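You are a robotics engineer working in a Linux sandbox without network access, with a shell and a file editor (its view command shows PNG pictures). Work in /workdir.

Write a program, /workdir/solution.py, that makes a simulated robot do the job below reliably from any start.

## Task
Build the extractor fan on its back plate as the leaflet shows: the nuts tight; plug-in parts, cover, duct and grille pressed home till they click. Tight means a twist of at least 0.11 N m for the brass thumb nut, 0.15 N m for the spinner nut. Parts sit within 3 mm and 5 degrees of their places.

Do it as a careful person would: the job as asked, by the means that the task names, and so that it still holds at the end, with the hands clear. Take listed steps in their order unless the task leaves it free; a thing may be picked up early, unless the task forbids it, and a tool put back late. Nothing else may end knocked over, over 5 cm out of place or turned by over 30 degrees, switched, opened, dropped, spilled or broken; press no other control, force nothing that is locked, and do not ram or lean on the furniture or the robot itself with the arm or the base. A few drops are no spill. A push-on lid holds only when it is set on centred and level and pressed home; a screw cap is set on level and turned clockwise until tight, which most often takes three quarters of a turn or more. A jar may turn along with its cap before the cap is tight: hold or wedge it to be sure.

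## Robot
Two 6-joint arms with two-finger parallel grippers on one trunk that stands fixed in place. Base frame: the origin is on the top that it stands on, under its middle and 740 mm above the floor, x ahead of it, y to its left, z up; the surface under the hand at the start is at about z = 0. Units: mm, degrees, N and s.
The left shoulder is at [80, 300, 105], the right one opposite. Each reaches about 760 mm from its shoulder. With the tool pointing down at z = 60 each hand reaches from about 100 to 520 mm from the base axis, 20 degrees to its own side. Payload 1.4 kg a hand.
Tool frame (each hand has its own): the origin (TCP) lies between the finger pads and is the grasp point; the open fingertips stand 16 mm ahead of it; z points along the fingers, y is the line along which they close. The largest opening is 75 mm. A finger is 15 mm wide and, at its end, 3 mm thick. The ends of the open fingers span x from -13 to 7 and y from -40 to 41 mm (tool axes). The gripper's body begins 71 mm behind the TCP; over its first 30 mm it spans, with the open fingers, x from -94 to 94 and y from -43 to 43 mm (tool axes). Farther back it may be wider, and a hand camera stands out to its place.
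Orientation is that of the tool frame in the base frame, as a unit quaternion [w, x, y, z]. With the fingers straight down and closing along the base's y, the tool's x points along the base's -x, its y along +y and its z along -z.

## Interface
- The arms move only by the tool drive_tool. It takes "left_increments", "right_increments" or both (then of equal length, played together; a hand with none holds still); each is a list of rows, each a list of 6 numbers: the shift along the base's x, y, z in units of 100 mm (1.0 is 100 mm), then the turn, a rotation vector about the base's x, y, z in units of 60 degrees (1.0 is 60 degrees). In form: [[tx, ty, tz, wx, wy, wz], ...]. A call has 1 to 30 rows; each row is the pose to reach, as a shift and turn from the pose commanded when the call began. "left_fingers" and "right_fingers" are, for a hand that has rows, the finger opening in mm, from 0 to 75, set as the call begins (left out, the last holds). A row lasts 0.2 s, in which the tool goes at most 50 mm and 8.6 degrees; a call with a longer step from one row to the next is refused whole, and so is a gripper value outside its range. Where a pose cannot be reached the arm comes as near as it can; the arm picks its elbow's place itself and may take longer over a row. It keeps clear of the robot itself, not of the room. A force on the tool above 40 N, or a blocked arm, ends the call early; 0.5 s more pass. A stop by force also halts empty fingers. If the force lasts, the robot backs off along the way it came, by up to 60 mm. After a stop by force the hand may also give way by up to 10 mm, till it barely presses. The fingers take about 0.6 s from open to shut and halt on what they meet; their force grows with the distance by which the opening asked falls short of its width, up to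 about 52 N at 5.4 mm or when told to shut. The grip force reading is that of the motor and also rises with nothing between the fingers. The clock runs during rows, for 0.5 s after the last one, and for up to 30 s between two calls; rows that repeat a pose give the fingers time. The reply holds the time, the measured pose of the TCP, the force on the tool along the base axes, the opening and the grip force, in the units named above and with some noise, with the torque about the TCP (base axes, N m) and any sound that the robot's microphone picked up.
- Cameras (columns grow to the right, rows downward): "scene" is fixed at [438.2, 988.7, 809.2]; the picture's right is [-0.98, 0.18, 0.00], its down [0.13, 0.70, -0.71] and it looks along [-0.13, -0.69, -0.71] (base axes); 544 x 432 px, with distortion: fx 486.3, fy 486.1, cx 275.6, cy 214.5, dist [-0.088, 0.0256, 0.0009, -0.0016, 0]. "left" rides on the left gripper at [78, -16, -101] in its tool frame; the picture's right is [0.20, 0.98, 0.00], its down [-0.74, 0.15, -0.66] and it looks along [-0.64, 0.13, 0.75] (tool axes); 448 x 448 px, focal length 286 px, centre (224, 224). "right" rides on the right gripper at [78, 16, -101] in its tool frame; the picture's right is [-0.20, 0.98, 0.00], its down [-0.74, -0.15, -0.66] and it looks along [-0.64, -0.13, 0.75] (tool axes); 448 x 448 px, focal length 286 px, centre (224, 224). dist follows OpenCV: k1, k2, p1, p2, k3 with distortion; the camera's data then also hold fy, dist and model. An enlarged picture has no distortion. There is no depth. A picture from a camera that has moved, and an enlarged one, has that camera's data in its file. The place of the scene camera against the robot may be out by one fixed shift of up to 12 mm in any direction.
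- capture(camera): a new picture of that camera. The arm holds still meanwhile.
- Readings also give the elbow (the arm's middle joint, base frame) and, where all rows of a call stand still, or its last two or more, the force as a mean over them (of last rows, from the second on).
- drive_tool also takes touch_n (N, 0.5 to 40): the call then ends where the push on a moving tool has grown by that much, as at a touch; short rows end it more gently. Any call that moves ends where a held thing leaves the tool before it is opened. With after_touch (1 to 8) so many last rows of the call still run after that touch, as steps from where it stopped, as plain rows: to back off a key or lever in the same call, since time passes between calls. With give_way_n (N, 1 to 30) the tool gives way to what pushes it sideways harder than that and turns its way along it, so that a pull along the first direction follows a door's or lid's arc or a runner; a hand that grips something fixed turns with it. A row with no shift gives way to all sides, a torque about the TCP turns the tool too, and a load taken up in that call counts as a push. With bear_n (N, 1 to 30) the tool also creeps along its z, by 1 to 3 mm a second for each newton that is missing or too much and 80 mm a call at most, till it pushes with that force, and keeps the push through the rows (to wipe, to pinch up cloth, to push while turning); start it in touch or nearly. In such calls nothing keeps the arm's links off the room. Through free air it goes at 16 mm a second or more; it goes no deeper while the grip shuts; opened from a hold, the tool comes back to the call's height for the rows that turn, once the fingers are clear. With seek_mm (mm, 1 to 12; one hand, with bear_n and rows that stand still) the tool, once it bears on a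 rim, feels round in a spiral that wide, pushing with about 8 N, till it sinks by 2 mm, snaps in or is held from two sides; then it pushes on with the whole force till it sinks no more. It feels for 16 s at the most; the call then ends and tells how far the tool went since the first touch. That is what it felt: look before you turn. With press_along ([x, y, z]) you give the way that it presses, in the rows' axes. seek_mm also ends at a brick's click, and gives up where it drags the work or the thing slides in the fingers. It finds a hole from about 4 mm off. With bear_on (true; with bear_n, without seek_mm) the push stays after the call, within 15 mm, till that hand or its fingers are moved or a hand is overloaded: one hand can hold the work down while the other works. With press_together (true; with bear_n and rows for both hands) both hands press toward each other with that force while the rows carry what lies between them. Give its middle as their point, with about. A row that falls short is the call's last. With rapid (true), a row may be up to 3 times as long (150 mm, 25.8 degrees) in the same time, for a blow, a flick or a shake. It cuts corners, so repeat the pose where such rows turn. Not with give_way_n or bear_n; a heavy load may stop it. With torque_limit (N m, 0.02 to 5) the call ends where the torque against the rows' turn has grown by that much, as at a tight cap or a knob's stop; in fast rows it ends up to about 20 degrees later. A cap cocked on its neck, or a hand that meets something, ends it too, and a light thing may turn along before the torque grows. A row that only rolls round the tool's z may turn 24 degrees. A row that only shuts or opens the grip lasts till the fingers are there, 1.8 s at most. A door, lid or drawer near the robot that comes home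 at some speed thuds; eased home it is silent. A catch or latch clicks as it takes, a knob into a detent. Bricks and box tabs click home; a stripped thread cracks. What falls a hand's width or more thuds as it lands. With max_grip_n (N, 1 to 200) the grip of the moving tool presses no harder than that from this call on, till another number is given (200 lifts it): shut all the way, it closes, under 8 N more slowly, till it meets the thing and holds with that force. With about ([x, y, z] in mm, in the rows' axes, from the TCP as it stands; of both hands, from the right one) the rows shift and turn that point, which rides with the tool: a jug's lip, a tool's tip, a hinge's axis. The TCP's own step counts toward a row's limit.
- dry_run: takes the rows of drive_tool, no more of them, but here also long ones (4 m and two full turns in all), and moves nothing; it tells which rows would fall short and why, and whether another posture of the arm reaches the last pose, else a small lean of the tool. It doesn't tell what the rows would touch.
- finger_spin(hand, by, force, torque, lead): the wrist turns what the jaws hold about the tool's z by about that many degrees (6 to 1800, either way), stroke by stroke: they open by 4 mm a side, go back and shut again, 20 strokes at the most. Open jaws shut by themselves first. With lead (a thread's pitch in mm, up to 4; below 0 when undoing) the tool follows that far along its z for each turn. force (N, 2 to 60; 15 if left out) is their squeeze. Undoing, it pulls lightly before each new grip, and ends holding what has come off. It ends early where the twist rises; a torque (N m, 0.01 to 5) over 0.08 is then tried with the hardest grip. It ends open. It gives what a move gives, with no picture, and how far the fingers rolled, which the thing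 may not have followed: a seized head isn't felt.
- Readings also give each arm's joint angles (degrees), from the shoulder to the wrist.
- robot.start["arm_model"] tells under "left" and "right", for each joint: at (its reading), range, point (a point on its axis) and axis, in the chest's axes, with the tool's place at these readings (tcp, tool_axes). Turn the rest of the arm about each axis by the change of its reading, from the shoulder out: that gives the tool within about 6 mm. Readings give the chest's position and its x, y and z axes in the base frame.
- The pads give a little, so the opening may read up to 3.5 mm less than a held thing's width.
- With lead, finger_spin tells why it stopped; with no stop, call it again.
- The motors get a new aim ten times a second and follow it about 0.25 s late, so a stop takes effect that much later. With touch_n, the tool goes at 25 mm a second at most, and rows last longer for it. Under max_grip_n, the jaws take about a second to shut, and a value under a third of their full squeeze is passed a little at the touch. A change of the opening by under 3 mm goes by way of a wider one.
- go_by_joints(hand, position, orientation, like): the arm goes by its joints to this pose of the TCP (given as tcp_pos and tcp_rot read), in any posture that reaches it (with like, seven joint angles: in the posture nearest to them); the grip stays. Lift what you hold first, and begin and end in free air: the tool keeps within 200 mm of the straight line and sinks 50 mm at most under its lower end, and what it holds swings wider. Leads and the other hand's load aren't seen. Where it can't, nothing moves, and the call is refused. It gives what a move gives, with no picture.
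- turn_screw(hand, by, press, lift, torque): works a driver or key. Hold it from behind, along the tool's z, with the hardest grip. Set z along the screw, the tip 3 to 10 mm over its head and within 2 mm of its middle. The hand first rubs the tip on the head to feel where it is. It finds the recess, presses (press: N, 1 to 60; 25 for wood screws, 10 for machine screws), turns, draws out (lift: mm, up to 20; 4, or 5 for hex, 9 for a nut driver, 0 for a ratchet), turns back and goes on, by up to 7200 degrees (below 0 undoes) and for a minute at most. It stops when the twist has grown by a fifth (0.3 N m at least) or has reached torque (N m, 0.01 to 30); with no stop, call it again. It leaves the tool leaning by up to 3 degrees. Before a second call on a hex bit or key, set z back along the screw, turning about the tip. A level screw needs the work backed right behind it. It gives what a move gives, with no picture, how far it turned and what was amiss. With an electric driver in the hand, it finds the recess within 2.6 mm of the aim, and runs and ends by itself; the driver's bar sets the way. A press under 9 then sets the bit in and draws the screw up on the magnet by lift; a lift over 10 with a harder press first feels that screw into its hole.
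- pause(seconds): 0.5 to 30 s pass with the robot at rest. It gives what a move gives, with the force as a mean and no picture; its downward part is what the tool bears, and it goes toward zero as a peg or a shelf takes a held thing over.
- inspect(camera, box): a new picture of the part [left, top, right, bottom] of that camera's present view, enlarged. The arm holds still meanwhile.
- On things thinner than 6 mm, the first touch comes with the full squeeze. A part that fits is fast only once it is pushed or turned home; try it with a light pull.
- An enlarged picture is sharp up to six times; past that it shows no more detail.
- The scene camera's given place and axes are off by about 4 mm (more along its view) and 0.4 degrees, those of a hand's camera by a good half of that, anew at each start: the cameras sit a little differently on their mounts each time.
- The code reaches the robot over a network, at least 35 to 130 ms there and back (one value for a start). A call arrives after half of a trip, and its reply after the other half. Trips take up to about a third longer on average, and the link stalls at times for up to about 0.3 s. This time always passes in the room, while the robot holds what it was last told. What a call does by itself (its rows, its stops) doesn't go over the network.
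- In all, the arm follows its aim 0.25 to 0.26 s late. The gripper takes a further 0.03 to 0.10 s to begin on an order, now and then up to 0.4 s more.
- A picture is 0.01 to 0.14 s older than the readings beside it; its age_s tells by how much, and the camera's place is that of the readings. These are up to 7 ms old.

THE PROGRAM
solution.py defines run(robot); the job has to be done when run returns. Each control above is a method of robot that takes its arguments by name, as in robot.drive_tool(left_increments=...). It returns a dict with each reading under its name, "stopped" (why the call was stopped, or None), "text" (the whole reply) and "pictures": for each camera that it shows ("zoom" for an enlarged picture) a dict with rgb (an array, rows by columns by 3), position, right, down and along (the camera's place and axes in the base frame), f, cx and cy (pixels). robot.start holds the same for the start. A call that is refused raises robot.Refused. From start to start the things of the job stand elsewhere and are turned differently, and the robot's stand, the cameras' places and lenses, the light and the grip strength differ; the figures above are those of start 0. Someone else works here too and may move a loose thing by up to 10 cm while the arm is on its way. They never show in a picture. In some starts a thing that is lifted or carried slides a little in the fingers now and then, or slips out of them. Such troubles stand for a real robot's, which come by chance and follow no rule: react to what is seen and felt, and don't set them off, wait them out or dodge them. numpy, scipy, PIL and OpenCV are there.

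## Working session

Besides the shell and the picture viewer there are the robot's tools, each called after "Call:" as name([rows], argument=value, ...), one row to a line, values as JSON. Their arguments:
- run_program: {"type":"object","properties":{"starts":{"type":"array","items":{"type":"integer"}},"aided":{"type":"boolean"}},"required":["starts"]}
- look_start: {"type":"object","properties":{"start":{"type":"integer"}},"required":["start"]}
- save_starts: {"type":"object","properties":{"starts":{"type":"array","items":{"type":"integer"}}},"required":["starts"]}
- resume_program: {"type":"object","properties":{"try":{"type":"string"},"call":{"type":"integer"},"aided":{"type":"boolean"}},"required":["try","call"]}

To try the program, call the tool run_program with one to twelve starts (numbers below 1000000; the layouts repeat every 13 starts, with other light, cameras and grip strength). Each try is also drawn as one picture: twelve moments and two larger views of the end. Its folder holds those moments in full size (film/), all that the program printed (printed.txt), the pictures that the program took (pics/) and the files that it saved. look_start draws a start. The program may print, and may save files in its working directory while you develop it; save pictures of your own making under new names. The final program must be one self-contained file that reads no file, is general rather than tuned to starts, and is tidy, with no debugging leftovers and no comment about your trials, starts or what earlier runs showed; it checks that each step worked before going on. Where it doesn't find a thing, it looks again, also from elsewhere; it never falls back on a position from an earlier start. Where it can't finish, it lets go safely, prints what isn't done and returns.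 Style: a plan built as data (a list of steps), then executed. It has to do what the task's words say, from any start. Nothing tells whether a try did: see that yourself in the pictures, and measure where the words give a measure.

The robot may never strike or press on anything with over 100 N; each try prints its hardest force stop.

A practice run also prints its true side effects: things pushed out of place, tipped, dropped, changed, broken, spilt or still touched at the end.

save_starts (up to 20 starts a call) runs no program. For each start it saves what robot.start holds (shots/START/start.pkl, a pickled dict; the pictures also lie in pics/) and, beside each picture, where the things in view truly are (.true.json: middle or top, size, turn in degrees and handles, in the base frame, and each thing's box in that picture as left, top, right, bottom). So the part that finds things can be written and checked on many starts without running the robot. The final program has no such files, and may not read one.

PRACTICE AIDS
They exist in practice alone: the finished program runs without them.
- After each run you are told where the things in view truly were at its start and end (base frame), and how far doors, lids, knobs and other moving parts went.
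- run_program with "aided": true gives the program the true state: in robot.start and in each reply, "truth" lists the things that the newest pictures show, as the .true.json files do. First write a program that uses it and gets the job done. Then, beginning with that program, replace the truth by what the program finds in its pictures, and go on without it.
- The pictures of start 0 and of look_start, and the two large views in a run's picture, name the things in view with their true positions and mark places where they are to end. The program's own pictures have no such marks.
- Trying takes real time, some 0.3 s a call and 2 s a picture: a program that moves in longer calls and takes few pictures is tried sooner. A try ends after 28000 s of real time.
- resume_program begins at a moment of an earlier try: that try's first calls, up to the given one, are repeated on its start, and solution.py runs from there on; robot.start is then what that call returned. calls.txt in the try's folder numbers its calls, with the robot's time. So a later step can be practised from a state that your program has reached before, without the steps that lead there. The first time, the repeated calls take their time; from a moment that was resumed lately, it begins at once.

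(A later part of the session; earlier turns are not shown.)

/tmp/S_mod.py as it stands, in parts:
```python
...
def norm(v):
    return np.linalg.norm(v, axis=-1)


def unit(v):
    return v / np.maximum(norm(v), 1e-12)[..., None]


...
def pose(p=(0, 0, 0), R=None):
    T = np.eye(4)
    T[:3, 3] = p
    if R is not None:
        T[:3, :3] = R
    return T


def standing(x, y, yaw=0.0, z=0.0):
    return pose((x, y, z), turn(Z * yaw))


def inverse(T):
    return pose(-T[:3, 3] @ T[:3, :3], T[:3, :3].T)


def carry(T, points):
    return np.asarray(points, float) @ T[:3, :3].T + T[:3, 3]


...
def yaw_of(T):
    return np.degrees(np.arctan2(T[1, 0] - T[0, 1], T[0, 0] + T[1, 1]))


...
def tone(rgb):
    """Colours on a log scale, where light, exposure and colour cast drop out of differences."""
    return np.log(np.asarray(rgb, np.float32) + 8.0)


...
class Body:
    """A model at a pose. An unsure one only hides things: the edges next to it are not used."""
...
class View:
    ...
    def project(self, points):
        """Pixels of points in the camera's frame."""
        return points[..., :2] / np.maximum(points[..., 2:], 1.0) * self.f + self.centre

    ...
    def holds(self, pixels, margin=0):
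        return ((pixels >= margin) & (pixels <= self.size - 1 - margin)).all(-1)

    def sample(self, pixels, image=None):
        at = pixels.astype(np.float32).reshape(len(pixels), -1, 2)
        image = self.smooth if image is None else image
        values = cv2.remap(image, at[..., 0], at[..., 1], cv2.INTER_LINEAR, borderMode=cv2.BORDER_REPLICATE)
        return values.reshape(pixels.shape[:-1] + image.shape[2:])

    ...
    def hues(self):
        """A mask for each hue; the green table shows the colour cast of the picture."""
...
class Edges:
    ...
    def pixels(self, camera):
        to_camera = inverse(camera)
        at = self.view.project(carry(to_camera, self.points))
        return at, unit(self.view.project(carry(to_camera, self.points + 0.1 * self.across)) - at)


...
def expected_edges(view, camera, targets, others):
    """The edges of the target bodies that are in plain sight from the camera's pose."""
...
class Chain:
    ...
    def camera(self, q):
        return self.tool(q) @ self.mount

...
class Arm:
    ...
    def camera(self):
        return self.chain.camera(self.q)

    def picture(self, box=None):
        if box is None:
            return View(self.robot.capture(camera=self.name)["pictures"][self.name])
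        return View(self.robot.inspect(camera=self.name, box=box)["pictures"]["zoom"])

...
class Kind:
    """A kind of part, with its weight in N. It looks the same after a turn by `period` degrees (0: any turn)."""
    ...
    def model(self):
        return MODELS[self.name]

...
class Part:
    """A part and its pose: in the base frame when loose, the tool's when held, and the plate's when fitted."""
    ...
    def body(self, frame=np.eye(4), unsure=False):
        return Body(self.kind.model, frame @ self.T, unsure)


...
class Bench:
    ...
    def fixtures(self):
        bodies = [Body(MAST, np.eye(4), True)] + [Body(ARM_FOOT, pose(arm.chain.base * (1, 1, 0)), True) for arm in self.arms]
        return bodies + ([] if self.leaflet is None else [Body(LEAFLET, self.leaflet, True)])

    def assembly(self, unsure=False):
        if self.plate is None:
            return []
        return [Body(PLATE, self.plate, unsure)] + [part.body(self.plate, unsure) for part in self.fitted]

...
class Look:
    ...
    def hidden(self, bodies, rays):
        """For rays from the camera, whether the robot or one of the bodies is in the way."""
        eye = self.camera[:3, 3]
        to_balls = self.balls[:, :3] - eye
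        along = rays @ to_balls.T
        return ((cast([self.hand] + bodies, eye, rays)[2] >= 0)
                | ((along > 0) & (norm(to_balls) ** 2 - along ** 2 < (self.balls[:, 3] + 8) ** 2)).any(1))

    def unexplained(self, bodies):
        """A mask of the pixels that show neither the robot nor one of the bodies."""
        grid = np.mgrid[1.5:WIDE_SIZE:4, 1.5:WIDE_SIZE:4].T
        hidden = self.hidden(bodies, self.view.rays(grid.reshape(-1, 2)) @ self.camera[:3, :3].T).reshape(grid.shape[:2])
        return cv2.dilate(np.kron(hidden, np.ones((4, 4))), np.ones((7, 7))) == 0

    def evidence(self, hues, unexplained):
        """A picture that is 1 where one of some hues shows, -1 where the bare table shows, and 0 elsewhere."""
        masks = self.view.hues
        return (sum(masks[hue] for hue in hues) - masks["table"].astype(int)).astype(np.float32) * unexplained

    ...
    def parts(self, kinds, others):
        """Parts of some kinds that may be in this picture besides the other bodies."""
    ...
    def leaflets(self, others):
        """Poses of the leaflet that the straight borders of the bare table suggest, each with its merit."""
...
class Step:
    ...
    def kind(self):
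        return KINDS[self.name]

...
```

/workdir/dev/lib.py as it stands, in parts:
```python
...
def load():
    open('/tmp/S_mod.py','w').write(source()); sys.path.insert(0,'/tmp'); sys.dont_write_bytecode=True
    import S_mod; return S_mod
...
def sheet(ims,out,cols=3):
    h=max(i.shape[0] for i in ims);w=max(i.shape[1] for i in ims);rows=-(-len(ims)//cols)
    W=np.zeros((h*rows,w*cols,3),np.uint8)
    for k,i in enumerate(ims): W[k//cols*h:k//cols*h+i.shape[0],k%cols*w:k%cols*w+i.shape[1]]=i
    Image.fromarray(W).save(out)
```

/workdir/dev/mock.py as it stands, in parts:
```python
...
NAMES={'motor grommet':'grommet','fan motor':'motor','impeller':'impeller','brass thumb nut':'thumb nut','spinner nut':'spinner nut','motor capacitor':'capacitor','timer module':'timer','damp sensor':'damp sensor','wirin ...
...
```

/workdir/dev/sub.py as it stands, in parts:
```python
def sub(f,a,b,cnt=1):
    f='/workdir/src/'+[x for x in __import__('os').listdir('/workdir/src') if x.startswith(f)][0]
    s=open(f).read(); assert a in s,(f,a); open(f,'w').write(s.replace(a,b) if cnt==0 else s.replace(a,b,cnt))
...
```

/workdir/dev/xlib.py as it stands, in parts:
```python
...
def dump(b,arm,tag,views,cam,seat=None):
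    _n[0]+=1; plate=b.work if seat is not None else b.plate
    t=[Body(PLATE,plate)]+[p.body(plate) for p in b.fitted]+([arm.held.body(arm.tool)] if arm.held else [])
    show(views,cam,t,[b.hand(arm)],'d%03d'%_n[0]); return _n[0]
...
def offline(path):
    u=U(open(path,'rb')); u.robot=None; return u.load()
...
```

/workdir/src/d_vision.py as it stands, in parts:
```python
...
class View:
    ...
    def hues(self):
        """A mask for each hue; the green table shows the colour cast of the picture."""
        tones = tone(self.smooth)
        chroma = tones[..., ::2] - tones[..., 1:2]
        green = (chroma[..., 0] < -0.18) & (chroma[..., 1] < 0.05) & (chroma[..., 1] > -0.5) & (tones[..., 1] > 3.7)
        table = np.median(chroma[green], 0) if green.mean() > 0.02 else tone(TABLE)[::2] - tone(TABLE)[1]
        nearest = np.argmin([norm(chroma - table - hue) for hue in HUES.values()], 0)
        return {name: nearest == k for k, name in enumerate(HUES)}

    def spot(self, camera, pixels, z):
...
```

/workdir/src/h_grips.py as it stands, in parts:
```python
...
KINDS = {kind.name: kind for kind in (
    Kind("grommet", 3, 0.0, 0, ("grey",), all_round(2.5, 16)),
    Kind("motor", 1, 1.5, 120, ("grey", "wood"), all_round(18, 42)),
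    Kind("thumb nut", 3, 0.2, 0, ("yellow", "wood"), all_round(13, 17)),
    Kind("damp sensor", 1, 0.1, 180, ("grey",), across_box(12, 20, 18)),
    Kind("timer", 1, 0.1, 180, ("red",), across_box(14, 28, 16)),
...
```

```bash
cd /workdir; cat > dev/s2.py <<'EOF'
from xlib import *
import glob
FACE=np.array([(x,-96.5+151.5*s,265*s) for x in np.linspace(-205,205,60) for s in np.linspace(.01,.99,40)])
def counts(look,T,un):
    local=carry(inverse(look.camera)@T,FACE); px=look.view.project(local)
    ok=(local[:,2]>20)&look.view.holds(px); px=px[ok].round().astype(int)
    if (inverse(T)@look.camera)[:3,3]@(0,-265,151.5)<96.5*265: return 0,0,0
    u=un[px[:,1],px[:,0]]
    return u.sum(),(look.view.hues['wood'][px[:,1],px[:,0]]&u).sum(),(look.view.hues['table'][px[:,1],px[:,0]]&u).sum()
for d in sorted(glob.glob('/workdir/runs/03[23]_start1*')):
    b=offline(d+'/first.state'); a=offline(d+'/all.state'); l=a.layout
    leaf=a.leaflet; t=time.time(); res=[]; others=b.fixtures()+b.assembly(True); uns=[k.unexplained(others) for k in b.looks]
    for k,look in enumerate(b.looks):
        for T in look.leaflets(others):
            c=np.sum([counts(lk,T,u) for lk,u in zip(b.looks,uns)],0)
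            r=fit([look.view],look.camera,[Body(LEAFLET,T)],[look.hand]+others,T,[10,10,1,.1,.1,3],[12,8,5])
            T2=r.move@T
            c2=np.sum([counts(lk,T2,u) for lk,u in zip(b.looks,uns)],0)
            res.append((c[1]-c[2],k,c,gap(leaf,T)[[0,1,5]].round(),c2,gap(leaf,T2)[[0,1,5]].round(),round(r.match,2),r.count))
    print(d[-8:],l,'leaf',leaf[:2,3],round(yaw_of(leaf)),'%.1fs'%(time.time()-t))
    for r in sorted(res,key=lambda r:-r[0])[:4]: print('    ',*r)
EOF
cd dev; python s2.py
```

```text
start104 0 leaf [657. -66.] -135 0.9s
     25 1 [3679   25    0] [6. 2. 1.] [3638   12    0] [5. 0. 1.] 0.91 174
     20 1 [3741   24    4] [11.  7.  1.] [3639   12    0] [5. 0. 1.] 0.91 174
     0 1 [2264    0    0] [ -69. -395.    0.] [2276    0    0] [ -67. -396.   -0.] 0.43 100
     0 1 [2439    0    0] [ -14. -338.    0.] [2459    1    0] [ -10. -341.   -0.] 0.47 94
start105 1 leaf [718. 271.] -92 1.1s
     -24 2 [3860    0   24] [ 49. 779.  95.] [3857    0    0] [ 54. 784.  92.] 0.34 160
     -27 4 [1902    0   27] [  99. -540.   -5.] [1907    0   30] [ 103. -537.   -4.] 0.62 81
     -55 5 [7172   61  116] [5. 1. 1.] [7164   52  113] [8. 3. 1.] 1.0 72
     -59 0 [7185   65  124] [ 2. -4.  1.] [7113   48  119] [ 3. -1.  1.] 0.94 148
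start106 2 leaf [ 597. -116.] -131 1.1s
     18 0 [2491   18    0] [18.  5. -2.] [2511   25    0] [29.  9. -4.] 0.92 91
     0 5 [2307    0    0] [ -10. -340.   -4.] [2221    0    0] [  -9. -350.   -5.] 0.47 89
     -26 1 [2478   26   52] [ 0. -1.  0.] [2504   14   48] [4. 0. 0.] 0.76 193
     -43 1 [2492   17   60] [2. 1. 0.] [2511   13   48] [5. 1. 0.] 0.78 193
start107 3 leaf [ 587. -204.] -131 1.0s
     46 1 [2845   46    0] [ 4. -5. -0.] [2829   39    0] [ 6. -4. -0.] 0.74 194
     4 1 [2877   45   41] [-19. -31.  -0.] [2893   32   67] [-26. -39.  -0.] 0.46 188
     0 2 [4109    0    0] [186. 991.  86.] [4274    0    0] [206. 970.  86.] 0.56 141
     0 2 [4065    0    0] [180. 997.  86.] [4218    0    0] [200. 976.  86.] 0.57 144
start108 4 leaf [711. 186.] -89 1.2s
     0 1 [1542    0    0] [-124. -717.  -89.] [1540    0    0] [-124. -718.  -90.] 0.3 138
     0 2 [4709    0    0] [  7. 762.  89.] [4659    0    0] [  5. 765.  89.] 0.5 158
     0 2 [3055    0    0] [-94. 762.  89.] [2851    0    0] [-106.  765.   89.] 0.56 144
     -5 1 [3573    9   14] [  63. -180.   82.] [3778   10   10] [  61. -170.   85.] 0.29 198
start109 5 leaf [714. 187.] -88 1.0s
     114 4 [5944  119    5] [ 2.  8. -0.] [6008  117    0] [ 7.  2. -0.] 0.91 103
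     112 0 [5939  117    5] [ 1.  8. -0.] [6044  101    0] [ 7. -4.  1.] 0.86 166
     90 4 [6018  116   26] [  4. -50.  -0.] [6035   91   17] [  9. -49.  -0.] 0.7 96
     62 0 [5277  111   49] [   6. -135.   -0.] [5287   81   46] [  13. -137.    0.] 0.65 142
start110 6 leaf [707. 185.] -91 0.9s
     30 1 [4129   51   21] [ 25. -17.  -6.] [4094   56   16] [ 28. -17.  -5.] 0.68 182
     -4 4 [3859   76   80] [-2.  6.  0.] [3813   60   69] [2. 9. 0.] 1.0 55
     -15 3 [3713    0   15] [ 23. 760.  92.] [3541    0    0] [ 14. 765.  92.] 0.35 143
     -23 1 [1908    0   23] [ 125. -144.   84.] [1907    0   19] [ 130. -139.   85.] 0.46 199
start111 7 leaf [ 628. -166.] -139 1.0s
     -8 1 [1747    0    8] [ -51. -363.    6.] [1736    0    0] [ -47. -366.    4.] 0.35 110
     -8 1 [2426    0    8] [  57. -246.    6.] [2400    0    0] [  64. -254.    4.] 0.39 90
     -13 1 [2449   31   44] [2. 9. 1.] [2454    9   47] [ 6. 12.  1.] 0.76 183
     -26 0 [3752    0   26] [136. 818.  84.] [3750    0   18] [138. 819.  84.] 0.63 108
start112 8 leaf [711. 171.] -92 1.2s
     32 5 [7703   60   28] [ 5. -2.  1.] [7716   61   25] [8. 2. 1.] 1.0 52
     22 0 [7695   47   25] [ 3. -7.  1.] [7732   44   23] [10.  5.  0.] 0.97 89
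     21 4 [3311   21    0] [  60. -306.   10.] [3335   25    0] [  63. -303.   10.] 0.5 129
     20 0 [7698   49   29] [ 3. -1.  1.] [7708   48   39] [10. 11.  0.] 0.81 105
start113 9 leaf [ 620. -186.] -137 1.2s
     0 1 [2008   20   20] [ 0. -3.  0.] [1986    5   15] [7. 2. 0.] 0.76 181
     -1 3 [4858    0    1] [214. 882.  94.] [4867    0    0] [217. 885.  94.] 0.32 144
     -5 1 [2003   17   22] [ 3. -0.  0.] [2001    3   15] [8. 2. 0.] 0.78 181
     -16 1 [1981    1   17] [  60. -247.    4.] [1950    1    0] [  66. -253.    3.] 0.29 91
start114 10 leaf [ 685. -112.] -138 1.3s
     7 0 [3876   32   25] [ 8. -4. -3.] [3707   27    0] [ 18. -11.  -0.] 0.89 96
     0 2 [6219    0    0] [118. 936.  94.] [6201    0    0] [116. 942.  94.] 0.62 154
     0 2 [6266    0    0] [125. 930.  94.] [6250    0    0] [122. 936.  94.] 0.62 152
     0 4 [2123    0    0] [  -0. -327.    3.] [2127    0    0] [   3. -326.    3.] 0.68 77
start115 11 leaf [716. 203.] -90 1.2s
     1 1 [3344   14   13] [  64. -203.   84.] [3411   17   18] [  59. -203.   84.] 0.28 182
     0 1 [1456    0    0] [ -95. -765.  -91.] [1451    0    0] [ -94. -767.  -91.] 0.36 132
     0 2 [4399    0    0] [ 36. 747.  89.] [4196    0    0] [ 31. 752.  91.] 0.33 180
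     -1 2 [2473    0    1] [-59. 748.  89.] [2522    0    0] [-54. 751.  91.] 0.38 165
start116 12 leaf [600. -76.] -134 1.2s
     79 1 [4363   80    1] [ 7. -2. -0.] [4357   67    2] [ 7. -1.  0.] 0.85 203
     65 0 [4260   76   11] [ -1. -11.   1.] [4326   83    0] [10. -6. -1.] 1.0 89
     45 2 [4371   94   49] [ 3. -2. -2.] [4299   73    1] [11. -9. -0.] 1.0 41
     32 1 [4440   66   34] [15.  7. -0.] [4402   71   17] [13.  3.  0.] 0.79 205
```

```bash
cd /workdir; cat > dev/s2.py <<'EOF'
from xlib import *
import glob
FACE=np.array([(x,-96.5+151.5*s,265*s) for x in np.linspace(-205,205,60) for s in np.linspace(.01,.99,40)])
def ev(look,others):
    t=tone(look.view.smooth)[...,2]; busy=cv2.blur(abs(t-cv2.medianBlur(t,5)),(13,13))
    t=tone(look.view.smooth); warm=t[...,0]-t[...,2]; 
    b=cv2.blur(abs(t[...,2]-cv2.blur(t[...,2],(7,7))),(15,15))
    return np.where(look.view.hues['table'],-2.,np.where(b>0.03,1.,-.5)).astype(np.float32)*look.unexplained(others)
def counts(look,T,e):
    local=carry(inverse(look.camera)@T,FACE); px=look.view.project(local)
    ok=(local[:,2]>20)&look.view.holds(px)
    if not ok.any(): return 0
    return look.view.sample(px[ok],e).sum()
for name in ('first','all'):
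  for d in sorted(glob.glob('/workdir/runs/03[23]_start1*')):
    b=offline(d+f'/{name}.state'); a=offline(d+'/all.state'); l=a.layout; b.leaflet=None
    leaf=a.leaflet; t=time.time(); res=[]; others=b.fixtures()+b.assembly(True); uns=[ev(k,others) for k in b.looks]
    for k,look in enumerate(b.looks):
        for T in look.leaflets(others):
            c=np.sum([counts(lk,T,u) for lk,u in zip(b.looks,uns)],0)
            res.append((round(c),k,gap(leaf,T)[[0,1,5]].round()))
    print(d[-8:],l,'%.1fs'%(time.time()-t),*sorted(res,key=lambda r:-r[0])[:3],'| wrong',next(r for r in sorted(res,key=lambda r:-r[0]) if norm(r[2][:2])>150 and abs(r[2][2])>20))
EOF
cd dev; python s2.py | sed 's/array//g'
```

```text
start104 0 0.6s (3382, 1, ([11.,  7.,  1.])) (3348, 1, ([6., 2., 1.])) (2987, 2, ([57., 55., -1.])) | wrong (10, 1, ([   6., -161.,   90.]))
start105 1 0.7s (5015, 4, ([-19., -91.,  -5.])) (4638, 1, ([-22., -67.,  -7.])) (4552, 0, ([ 2., -4.,  1.])) | wrong (355, 4, ([-157., -321.,  -27.]))
start106 2 0.6s (2274, 0, ([18.,  5., -2.])) (2119, 1, ([ 0., -1.,  0.])) (2105, 1, ([2., 1., 0.])) | wrong (-396, 1, ([  21., -174.,   90.]))
start107 3 0.6s (2482, 1, ([ 4., -5., -0.])) (2134, 1, ([-19., -31.,  -0.])) (707, 5, ([  24., -170.,   90.])) | wrong (707, 5, ([  24., -170.,   90.]))
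start108 4 0.7s (5144, 0, ([ 2., -2.,  1.])) (5118, 5, ([5., 3., 1.])) (4880, 0, ([ 1., 13.,  1.])) | wrong (2543, 3, ([-210.,  -57.,   85.]))
start109 5 0.5s (5186, 4, ([ 2.,  8., -0.])) (5184, 0, ([ 1.,  8., -0.])) (5152, 4, ([  4., -50.,  -0.])) | wrong (2526, 1, ([  60., -170.,  100.]))
start110 6 0.6s (3496, 1, ([ 25., -17.,  -6.])) (3103, 4, ([-2.,  6.,  0.])) (3094, 1, ([ 125., -144.,   84.])) | wrong (3094, 1, ([ 125., -144.,   84.]))
start111 7 0.7s (1879, 1, ([2., 9., 1.])) (1831, 1, ([ 9., 15.,  1.])) (-172, 3, ([54., 54., 88.])) | wrong (-382, 1, ([166., 534., 176.]))
start112 8 0.7s (4666, 0, ([ 3., -7.,  1.])) (4625, 5, ([ 5., -2.,  1.])) (4607, 0, ([ 3., -1.,  1.])) | wrong (2942, 3, ([-212.,  -49.,   93.]))
start113 9 0.6s (1775, 1, ([ 0., -3.,  0.])) (1750, 1, ([ 3., -0.,  0.])) (-91, 1, ([  -2., -163.,   90.])) | wrong (-91, 1, ([  -2., -163.,   90.]))
start114 10 0.6s (3811, 4, ([16.,  8.,  0.])) (3796, 3, ([ 5., -3.,  0.])) (3744, 1, ([ 4., -3.,  1.])) | wrong (-95, 4, ([   1., -160.,   91.]))
start115 11 0.7s (6307, 0, ([ 11., -52., -51.])) (5222, 0, ([ -1., -12.,  -0.])) (5206, 5, ([ -3., -13.,   0.])) | wrong (2380, 3, ([-200.,  -84.,   85.]))
start116 12 0.6s (3951, 1, ([ 7., -2., -0.])) (3894, 1, ([15.,  7., -0.])) (3812, 2, ([ 3., -2., -2.])) | wrong (699, 5, ([-124.,  114.,   86.]))
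start104 0 3.0s (11792, 17, ([8., 5., 1.])) (11784, 1, ([4., 4., 1.])) (11780, 17, ([4., 1., 1.])) | wrong (3058, 1, ([   5., -160.,   90.]))
start105 1 3.8s (15945, 16, ([2., 1., 1.])) (15944, 11, ([1., 5., 0.])) (15935, 17, ([ 1., -2.,  1.])) | wrong (6805, 3, ([ 114., -122.,   88.]))
start106 2 3.5s (12172, 1, ([6., 3., 1.])) (12145, 13, ([ 5.,  2., -0.])) (12065, 8, ([ 3.,  2., -0.])) | wrong (5586, 17, ([  16., -163.,   90.]))
start107 3 3.1s (10266, 1, ([ 5., -1.,  0.])) (10042, 10, ([ 0., -0., -0.])) (10031, 17, ([2., 4., 0.])) | wrong (8571, 10, ([173.,   6., -90.]))
start108 4 3.8s (17522, 8, ([ 3.,  5., -0.])) (17517, 6, ([ 3.,  2., -0.])) (17513, 14, ([4., 4., 0.])) | wrong (9139, 1, ([ 116., -119.,   88.]))
start109 5 3.4s (11360, 11, ([ 2., -2.,  1.])) (11354, 12, ([ 3., -1.,  1.])) (11352, 13, ([ 3., -1.,  0.])) | wrong (8792, 12, ([ 130., -107.,   92.]))
start110 6 3.2s (11674, 15, ([1., 2., 0.])) (11666, 15, ([1., 4., 0.])) (11658, 0, ([-0.,  5., -0.])) | wrong (6518, 13, ([ 113., -115.,   89.]))
start111 7 3.3s (10308, 4, ([11., -1., -2.])) (10295, 1, ([6., 3., 0.])) (10280, 10, ([ 4.,  1., -0.])) | wrong (5210, 1, ([  -6., -160.,   89.]))
start112 8 3.8s (17926, 6, ([ 2.,  7., -0.])) (17919, 7, ([3., 6., 0.])) (17917, 0, ([2., 4., 0.])) | wrong (9305, 18, ([ 111., -123.,   89.]))
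start113 9 3.4s (12769, 7, ([ 3.,  0., -1.])) (12668, 1, ([3., 2., 0.])) (12658, 18, ([-1., -2., -0.])) | wrong (6454, 1, ([  -4., -161.,   89.]))
start114 10 3.2s (12568, 3, ([7., 3., 1.])) (12530, 9, ([ 4., -0., -0.])) (12500, 17, ([3., 1., 1.])) | wrong (4829, 4, ([   1., -158.,   91.]))
start115 11 4.6s (20689, 3, ([ 6., 12.,  1.])) (20622, 22, ([7., 5., 1.])) (20604, 15, ([ 4., 12.,  0.])) | wrong (10063, 4, ([ 119., -102.,   93.]))
start116 12 2.8s (10997, 1, ([ 5., -1.,  0.])) (10965, 15, ([6., 3., 0.])) (10932, 8, ([ 2., -3.,  0.])) | wrong (2941, 1, ([   7., -163.,   90.]))
```

```bash
cd /workdir; cat > dev/s3.py <<'EOF'
from xlib import *
import glob,re
def truth_of(d):
    "true poses, merged from the start's saved truth and the end-of-run truth"
    b=offline(d+'/all.state'); out=[]
    for tr in (b.truth,json.load(open(f'/workdir/shots/{b.layout}/pics/000_scene.true.json'))['things']):
        for t in tr:
            if t['name'] in NAMES:
                T=standing(*t['centre'][:2],t['yaw'])@pose((0,-11*(t['name']=='fan motor'),0))
                if all(norm(p.T[:2,3]-T[:2,3])>5 for p in out): out.append(Part(KINDS[NAMES[t['name']]],T))
    return b,out
if __name__=='__main__':
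  for d in sorted(glob.glob('/workdir/runs/03[23]_start1*'))[int(sys.argv[1]):int(sys.argv[2])]:
    b,tr=truth_of(d); t=time.time(); rows=[]
    for k,look in enumerate(b.looks):
        for p in look.parts(KINDS.values(),b.fixtures()+b.assembly(True)):
            n=min(tr,key=lambda q:norm(q.T[:2,3]-p.T[:2,3])); rows.append((k,p,n,norm(n.T[:2,3]-p.T[:2,3])))
    pickle.dump([(k,p.kind.name,p.T,p.merit) for k,p,n,e in rows],open(d+'/cands.pkl','wb'))
    print(d[-8:],b.layout,len(tr),'%.1fs'%(time.time()-t),len(rows))
    for n in tr:
        good=sorted([(round(p.merit,2),round(e,1)) for k,p,m,e in rows if m is n and p.kind is n.kind and e<15],reverse=True)
        bad=sorted([(round(p.merit,2),p.kind.name) for k,p,m,e in rows if m is n and e<60 and (p.kind is not n.kind or e>=15)],reverse=True)
        print('   %-12s'%n.kind.name,n.T[:2,3].round(),' '.join('%.2f/%.0f'%g for g in good[:4]),'|',' '.join('%.2f %s'%g for g in bad[:3]))
    print('   stray',' '.join('%.2f %s %d (%d %d);'%(p.merit,p.kind.name,k,*p.T[:2,3]) for k,p,m,e in sorted(rows,key=lambda r:-r[1].merit) if e>=60 and p.merit>.2))
EOF
cd dev; python s3.py 0 1 > /tmp/a.txt & cd /workdir/dev; python s3.py 1 2 > /tmp/b.txt; wait; cat /tmp/a.txt /tmp/b.txt
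```

```text
start104 0 15 25.0s 256
   grommet      [252. 352.] 0.42/1 0.41/1 | 
   grommet      [400. 339.] 0.55/1 0.52/1 0.44/1 0.43/0 | 
   grommet      [610. 436.] 0.59/3 0.36/1 | 
   motor        [252.  44.] 0.62/0 0.46/1 0.39/2 0.33/1 | 0.22 grommet 0.16 grommet 0.14 spinner nut
   impeller     [316. -96.] 0.84/6 0.55/1 0.36/1 | 
   thumb nut    [526.  67.] 0.79/1 0.66/1 0.63/1 0.58/2 | 0.24 capacitor 0.23 capacitor 0.19 capacitor
   thumb nut    [150. 112.] 0.81/3 0.78/1 0.77/0 0.66/2 | 0.21 capacitor 0.19 capacitor 0.13 capacitor
   thumb nut    [346. 296.] 0.76/1 0.76/0 0.73/1 0.70/1 | 0.30 capacitor 0.25 capacitor 0.20 capacitor
   spinner nut  [ 192. -131.] 0.86/3 0.66/1 | 0.15 damp sensor 0.12 grommet 0.04 damp sensor
   capacitor    [82. 89.] 0.71/2 | 0.36 thumb nut 0.14 spinner nut 0.07 grommet
   timer        [209. 194.] 0.90/1 0.76/0 0.72/1 0.62/4 | 0.10 grommet
   damp sensor  [187. -57.] 0.44/2 | 0.24 grommet 0.17 grommet 0.12 grommet
   cover        [ 306. -297.] 0.94/4 | 0.33 cover 0.09 spinner nut 0.04 grille
   duct         [641. 231.] 0.89/1 0.88/1 0.82/1 0.70/0 | 0.14 cover 0.12 spinner nut 0.09 grille
   grille       [456. 463.] 0.89/1 0.71/2 0.66/0 0.59/0 | 0.20 cover 0.19 cover 0.17 cover
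   stray 
start105 1 14 27.6s 306
   grommet      [194. 237.] 0.75/0 0.69/1 0.67/2 0.65/1 | 0.07 damp sensor 0.04 spinner nut
   motor        [304.  26.] 0.53/1 0.51/4 0.47/4 0.37/3 | 0.22 damp sensor 0.20 grommet 0.16 damp sensor
   impeller     [449.  61.] 0.85/6 0.83/3 0.63/2 0.54/2 | 
   thumb nut    [140. 279.] 0.86/3 0.74/3 0.69/1 0.37/4 | 0.29 capacitor 0.23 capacitor 0.22 capacitor
   thumb nut    [373. 493.] 0.78/1 0.74/1 0.63/1 0.62/3 | 0.30 capacitor 0.22 capacitor 0.22 capacitor
   thumb nut    [388. 434.] 0.85/2 0.74/1 0.71/1 0.68/1 | 0.34 capacitor 0.30 capacitor 0.30 capacitor
   spinner nut  [160.  39.] 0.81/2 0.78/3 0.11/1 | 0.28 grommet 0.21 damp sensor 0.19 grommet
   capacitor    [ 485. -124.] 0.80/6 0.78/10 0.75/2 | 0.51 thumb nut 0.51 thumb nut 0.41 thumb nut
   timer        [346. 135.] 0.85/3 0.84/1 0.83/2 0.81/1 | 0.21 grommet
   damp sensor  [158. -53.] 0.39/4 0.37/8 0.33/2 | 0.23 grommet 0.18 grommet 0.16 grommet
   cover        [651. -29.] 0.85/3 0.74/1 0.65/13 0.47/11 | 0.18 spinner nut 0.16 damp sensor 0.15 grommet
   duct         [460. 530.] 0.98/3 0.97/0 0.95/1 0.80/2 | 0.12 cover 0.11 cover 0.10 cover
   grille       [178. 555.] 0.81/1 0.77/0 0.70/1 0.45/4 | 0.21 cover 0.21 cover 0.18 spinner nut
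   grommet      [504. 351.] 0.62/1 0.61/1 0.59/3 0.57/1 | 
   stray 0.24 damp sensor 21 (-33 301); 0.20 grommet 5 (30 659);
```

```bash
cd /workdir/dev; (python s3.py 2 8 > /tmp/a.txt &  python s3.py 8 13 > /tmp/b.txt; wait); cat /tmp/a.txt /tmp/b.txt | python -c "
import sys,re
for l in sys.stdin:
    if l.startswith('start') or 'stray' in l: print(l.rstrip()[:200]); continue
    g,b=l.split('|'); gm=re.findall(r'(\d\.\d\d)/',g); bm=re.findall(r'(\d\.\d\d) ',b)
    gm=float(gm[0]) if gm else 0; bm=float(bm[0]) if bm else 0
    if gm<.5 or bm>gm-.2: print(l.rstrip())
"
```

```text
start106 2 15 23.7s 233
   motor        [124. 196.]  | 0.18 grommet 0.18 damp sensor 0.12 spinner nut
   damp sensor  [ 159. -118.] 0.50/1 0.37/3 0.24/6 | 0.38 grommet 0.16 grommet 0.15 grommet
   cover        [ 273. -254.] 0.39/2 0.27/8 | 0.12 spinner nut 0.10 motor 0.03 damp sensor
   grommet      [684. 339.] 0.43/6 0.42/2 0.31/0 | 0.01 motor
   stray
start107 3 15 22.2s 253
   stray
start108 4 15 22.6s 254
   damp sensor  [ 633. -142.] 0.41/1 0.27/3 0.22/3 | 0.36 grommet 0.32 grommet 0.32 grommet
   stray
start109 5 15 23.4s 303
   damp sensor  [ 479. -294.] 0.43/4 0.25/5 0.07/8 | 0.37 grommet 0.27 grommet 0.22 grommet
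   stray 0.23 spinner nut 12 (747 -55);
start110 6 15 24.0s 275
   grommet      [321.  37.] 0.38/4 0.38/2 0.37/3 0.30/4 | 0.07 damp sensor
   damp sensor  [233. -16.] 0.18/2 | 0.18 grommet 0.16 grommet 0.12 grommet
   capacitor    [ 267. -203.] 0.43/3 | 0.27 thumb nut
   stray 0.25 damp sensor 16 (36 210);
start111 7 15 22.8s 273
   cover        [240. -68.] 0.23/9 | 0.61 cover 0.27 cover 0.23 spinner nut
   damp sensor  [ 312. -309.] 0.46/5 | 0.21 grommet 0.06 spinner nut
   stray
start112 8 15 24.2s 287
   stray
start113 9 15 21.5s 224
   damp sensor  [220. 163.] 0.32/2 0.19/10 0.07/12 | 0.21 grommet 0.20 grommet 0.18 grommet
   stray
start114 10 15 27.7s 321
   grommet      [195. 209.] 0.43/3 0.37/3 | 0.19 damp sensor 0.00 spinner nut
   damp sensor  [ 297. -114.] 0.41/2 0.36/2 0.25/2 0.08/13 | 0.37 grommet 0.20 grommet 0.20 grommet
   stray 0.21 cover 17 (608 -402); 0.20 cover 4 (572 -442);
start115 11 15 29.2s 355
   damp sensor  [120.   9.] 0.39/4 0.38/5 | 0.27 grommet 0.19 grommet 0.18 grommet
   stray
start116 12 15 26.0s 302
   damp sensor  [98. 27.] 0.39/4 | 0.18 grommet 0.17 grommet 0.07 spinner nut
   stray
```

```bash
cd /workdir/dev; cat > s4.py <<'EOF'
from s3 import *
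ims=[]
for d,name in (('032_start106','motor'),('032_start106','damp sensor'),('032_start106','cover'),('032_start110','damp sensor'),('033_start111','cover'),('033_start113','damp sensor'),('033_start114','damp sensor'),('033_start114','grommet')):
    b,tr=truth_of('/workdir/runs/'+d); n=[p for p in tr if p.kind.name==name][0]
    opts=[]
    for k,look in enumerate(b.looks):
        loc=carry(inverse(look.camera),n.body().middle); px=look.view.project(loc)
        if loc[2]>30 and look.view.holds(px,2) and not look.hidden([],unit(n.body().middle-look.camera[:3,3])[None])[0]: opts.append((norm(loc),k,px,loc[2]))
    opts=sorted(opts,key=lambda o:o[0])[:3]; row=[]
    for dist,k,px,z in opts:
        look=b.looks[k]; r=286*n.kind.model.reach*2/z; M=np.array([[80/r,0,80-px[0]*80/r],[0,80/r,80-px[1]*80/r]])
        ev=look.evidence(n.kind.hues,look.unexplained(b.fixtures()+b.assembly(True)))
        a=cv2.warpAffine(look.view.rgb,M,(160,160),flags=cv2.INTER_CUBIC); e=cv2.warpAffine(np.dstack([(ev*120+128).astype(np.uint8)]*3),M,(160,160),flags=cv2.INTER_NEAREST)
        E=expected_edges(look.view,look.camera,[n.body()],[look.hand])
        for p in E.pixels(look.camera)[0] if len(E.points) else []:
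            x,y=(M@[*p,1]).round().astype(int)
            if 0<=x<160 and 0<=y<160: e[y,x]=(255,0,0)
        cv2.putText(a,'%d %dmm'%(k,dist),(2,12),0,.45,(255,255,0)); row+=[a,e]
    ims+=row+[np.zeros((160,160,3),np.uint8)]*(6-len(row))
lib.sheet(ims,'/tmp/o.png',6)
EOF
python s4.py
```

```text
(no output)
```

View /tmp/o.png

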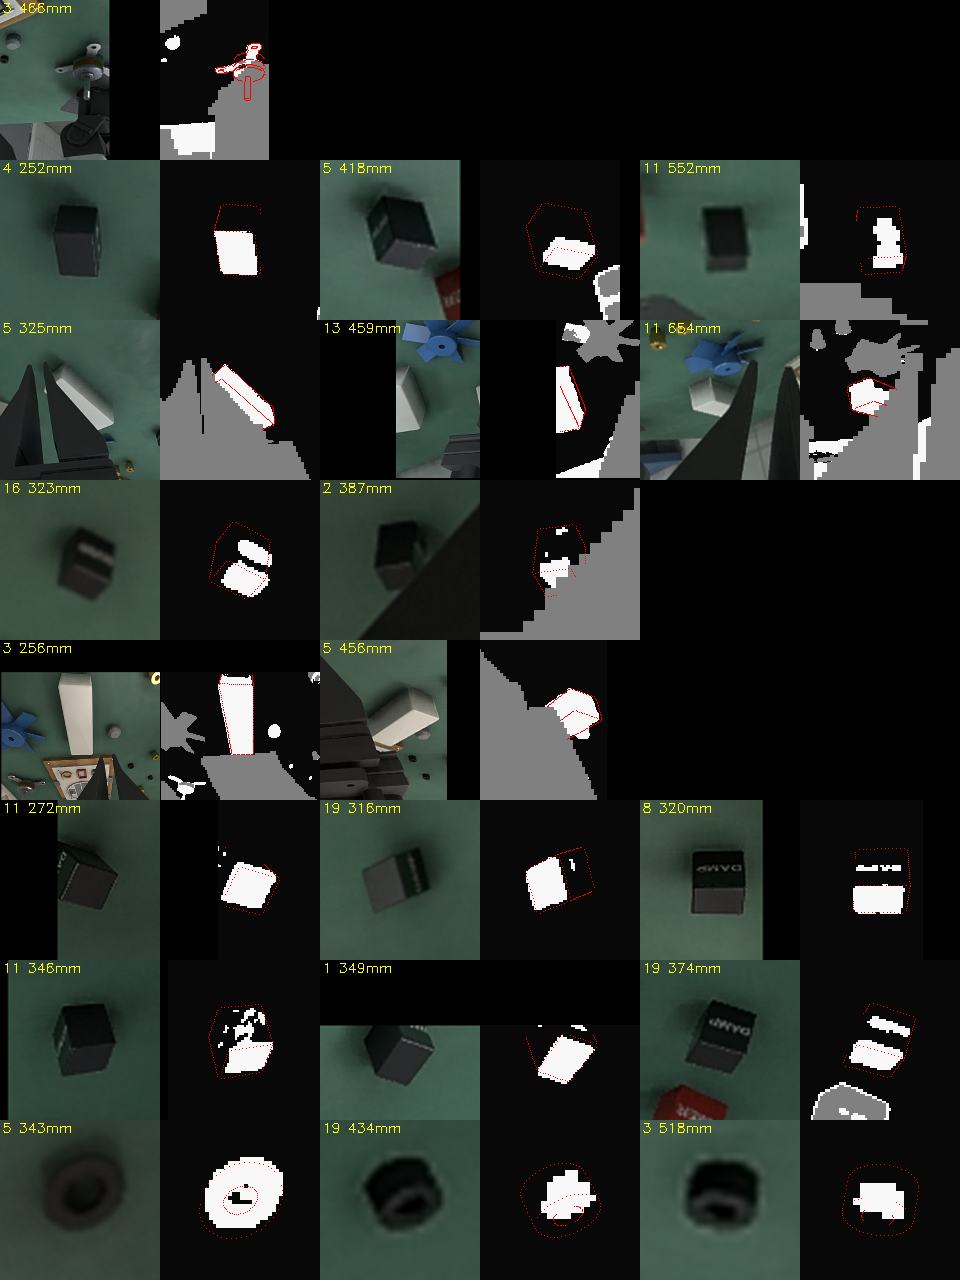

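```bash
cd /workdir; cat dev/sub.py; python - <<'EOF'
import sys; sys.path.insert(0,'dev')
from sub import *
sub('d','''        """A mask for each hue; the green table shows the colour cast of the picture."""''','''        """A mask for each hue, and one for black; the green table shows the colour cast and the light."""''')
sub('d','''        return {name: nearest == k for k, name in enumerate(HUES)}
''','''        bare = (nearest == 0).astype(np.float32) + 1e-4
        light = cv2.blur(tones[..., 1] * bare, (91, 91)) / cv2.blur(bare, (91, 91))
        black = (tones[..., 1] < light - 0.5) & (nearest < 2)
        return {"black": black} | {name: (nearest == k) & ~black for k, name in enumerate(HUES)}
''')
sub('h','Kind("grommet", 3, 0.0, 0, ("grey",)','Kind("grommet", 3, 0.0, 0, ("black", "grey")')
sub('h','Kind("damp sensor", 1, 0.1, 180, ("grey",)','Kind("damp sensor", 1, 0.1, 180, ("black", "grey")')
sub('h','Kind("motor", 1, 1.5, 120, ("grey", "wood")','Kind("motor", 1, 1.5, 120, ("black", "grey", "wood")')
EOF
cd dev; python s4.py; (python s3.py 0 7 > /tmp/a.txt &  python s3.py 7 13 > /tmp/b.txt; wait); cat > /tmp/flt.py <<'EOF'
import sys,re
for l in sys.stdin:
    if l.startswith('start') or 'stray' in l: print(l.rstrip()[:200]); continue
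    g,b=l.split('|'); gm=re.findall(r'(\d\.\d\d)/',g); bm=re.findall(r'(\d\.\d\d) ',b)
    gm=float(gm[0]) if gm else 0; bm=float(bm[0]) if bm else 0
    if gm<.6 or bm>gm-.2 or bm>.35: print(l.rstrip())
EOF
cat /tmp/a.txt /tmp/b.txt | python /tmp/flt.py
```

```text
def sub(f,a,b,cnt=1):
    f='/workdir/src/'+[x for x in __import__('os').listdir('/workdir/src') if x.startswith(f)][0]
    s=open(f).read(); assert a in s,(f,a); open(f,'w').write(s.replace(a,b) if cnt==0 else s.replace(a,b,cnt))
def cut(f,a,b,new=''):
    """Replaces from the start of a up to (not including) b; b=None: to the end."""
    f='/workdir/src/'+[x for x in __import__('os').listdir('/workdir/src') if x.startswith(f)][0]
    s=open(f).read(); i=s.index(a); j=len(s) if b is None else s.index(b,i+1); open(f,'w').write(s[:i]+new+s[j:]); return s[i:j]
start104 0 15 25.0s 269
   motor        [252.  44.] 0.59/0 0.46/1 0.40/2 0.33/1 | 0.25 grommet 0.19 grommet 0.13 spinner nut
   damp sensor  [187. -57.] 0.85/2 0.83/1 0.47/2 | 0.37 grommet 0.24 grommet 0.17 grommet
   stray
start105 1 14 27.8s 326
   motor        [304.  26.] 0.57/4 0.52/2 0.50/2 0.39/3 | 0.15 spinner nut 0.15 spinner nut 0.15 spinner nut
   spinner nut  [160.  39.] 0.77/3 0.77/2 | 0.38 grommet 0.25 grommet 0.21 damp sensor
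   capacitor    [ 485. -124.] 0.80/6 0.78/10 0.75/2 | 0.51 thumb nut 0.51 thumb nut 0.41 thumb nut
   damp sensor  [158. -53.] 0.89/2 0.87/4 0.83/8 0.63/2 | 0.39 grommet 0.23 grommet 0.13 grommet
   stray 0.29 damp sensor 21 (-34 300); 0.21 grommet 6 (638 31);
start106 2 15 25.4s 259
   motor        [124. 196.] 0.29/1 | 0.18 grommet 0.18 grommet 0.15 spinner nut
   spinner nut  [252. 176.] 0.85/1 0.81/2 0.77/2 0.73/1 | 0.38 damp sensor 0.28 damp sensor 0.20 grommet
   capacitor    [76. 16.] 0.71/2 0.56/2 | 0.37 thumb nut 0.36 thumb nut 0.22 grommet
   damp sensor  [ 159. -118.] 0.76/2 0.74/1 0.65/6 | 0.53 grommet 0.14 grommet 0.13 grommet
   cover        [ 273. -254.] 0.38/2 0.27/9 | 0.12 spinner nut 0.10 motor 0.03 damp sensor
   stray
start107 3 15 26.0s 265
   motor        [196.  91.] 0.58/2 0.56/4 0.38/2 0.32/2 | 0.15 spinner nut 0.15 grommet 0.12 spinner nut
   thumb nut    [590.  -5.] 0.75/1 0.57/2 0.55/1 0.55/1 | 0.38 capacitor 0.32 capacitor 0.30 capacitor
   capacitor    [  13. -109.] 0.65/6 0.40/4 | 0.36 thumb nut 0.33 thumb nut 0.21 damp sensor
   stray 0.26 grommet 12 (553 335);
start108 4 15 25.2s 275
   impeller     [459.  -1.] 0.79/5 0.72/2 0.64/0 0.43/1 | 0.36 grommet 0.36 grommet 0.19 damp sensor
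   thumb nut    [ 280. -176.] 0.73/5 0.70/3 | 0.36 capacitor 0.13 capacitor
   stray 0.21 spinner nut 6 (547 -168);
start109 5 15 25.2s 322
   grille       [258. 439.] 0.54/2 0.54/1 0.46/2 0.45/7 | 0.25 cover 0.22 cover 0.21 spinner nut
   capacitor    [ 274. -216.] 0.78/2 0.72/2 0.65/2 | 0.64 thumb nut 0.47 thumb nut 0.44 thumb nut
   stray 0.23 spinner nut 12 (747 -55);
start110 6 15 24.3s 300
   thumb nut    [244. 250.] 0.94/1 0.84/3 0.80/2 0.78/2 | 0.39 capacitor 0.19 capacitor 0.17 capacitor
   capacitor    [ 267. -203.] 0.40/3 | 0.25 thumb nut
   stray 0.25 damp sensor 16 (36 210); 0.23 grommet 8 (532 -112);
start111 7 15 25.5s 290
   thumb nut    [111. -29.] 0.82/1 0.71/2 | 0.36 capacitor 0.24 capacitor 0.16 grommet
   capacitor    [ 149. -117.] 0.49/5 | 0.26 damp sensor 0.20 thumb nut 0.20 spinner nut
   cover        [240. -68.] 0.18/14 | 0.61 cover 0.27 cover 0.23 spinner nut
   stray
start112 8 15 24.5s 290
   capacitor    [ 243. -172.] 0.85/5 0.65/5 | 0.38 thumb nut 0.35 thumb nut 0.16 spinner nut
   damp sensor  [527. 121.] 0.88/6 0.84/2 0.81/5 0.80/3 | 0.69 damp sensor 0.31 grommet 0.30 grommet
   stray 0.20 grommet 12 (259 574); 0.20 damp sensor 12 (260 576);
start113 9 15 23.1s 255
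   motor        [357. 353.] 0.55/3 | 0.28 grommet 0.27 grommet 0.22 grommet
   spinner nut  [292. 231.] 0.96/1 0.57/1 0.56/2 0.50/0 | 0.39 grommet 0.36 damp sensor 0.35 damp sensor
   capacitor    [110. 120.] 0.72/6 0.70/3 | 0.46 thumb nut 0.31 thumb nut 0.12 damp sensor
   stray
start114 10 15 29.1s 326
   capacitor    [306. 150.] 0.80/1 0.72/2 0.72/0 0.60/1 | 0.53 thumb nut 0.31 thumb nut 0.27 thumb nut
   damp sensor  [ 297. -114.] 0.88/2 0.82/2 0.63/2 0.48/2 | 0.56 grommet 0.26 grommet 0.13 grommet
   stray 0.21 cover 17 (608 -402); 0.20 cover 4 (572 -442);
start115 11 15 32.3s 379
   motor        [543. 126.] 0.54/7 0.50/3 0.49/5 0.47/5 | 0.27 spinner nut 0.23 spinner nut 0.23 grommet
   thumb nut    [206. 209.] 0.97/1 0.79/1 0.78/0 0.76/2 | 0.50 capacitor 0.27 capacitor 0.22 capacitor
   capacitor    [246. -92.] 0.75/6 0.72/3 | 0.45 thumb nut 0.32 thumb nut 0.14 spinner nut
   cover        [ 521. -200.] 0.98/8 0.95/14 | 0.49 cover 0.16 cover 0.11 spinner nut
   grille       [189. 542.] 0.59/3 0.58/1 0.52/3 0.49/0 | 0.25 spinner nut 0.25 spinner nut 0.25 spinner nut
   stray
start116 12 15 28.4s 320
   thumb nut    [175. 140.] 0.91/2 0.80/2 0.78/3 0.74/2 | 0.52 capacitor 0.12 capacitor 0.09 capacitor
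   capacitor    [468.  -7.] 0.82/2 0.71/2 0.70/2 0.49/3 | 0.48 thumb nut 0.39 thumb nut 0.35 thumb nut
   damp sensor  [98. 27.] 0.56/2 0.46/6 0.40/5 | 0.16 grommet 0.16 grommet 0.11 grommet
   stray
```

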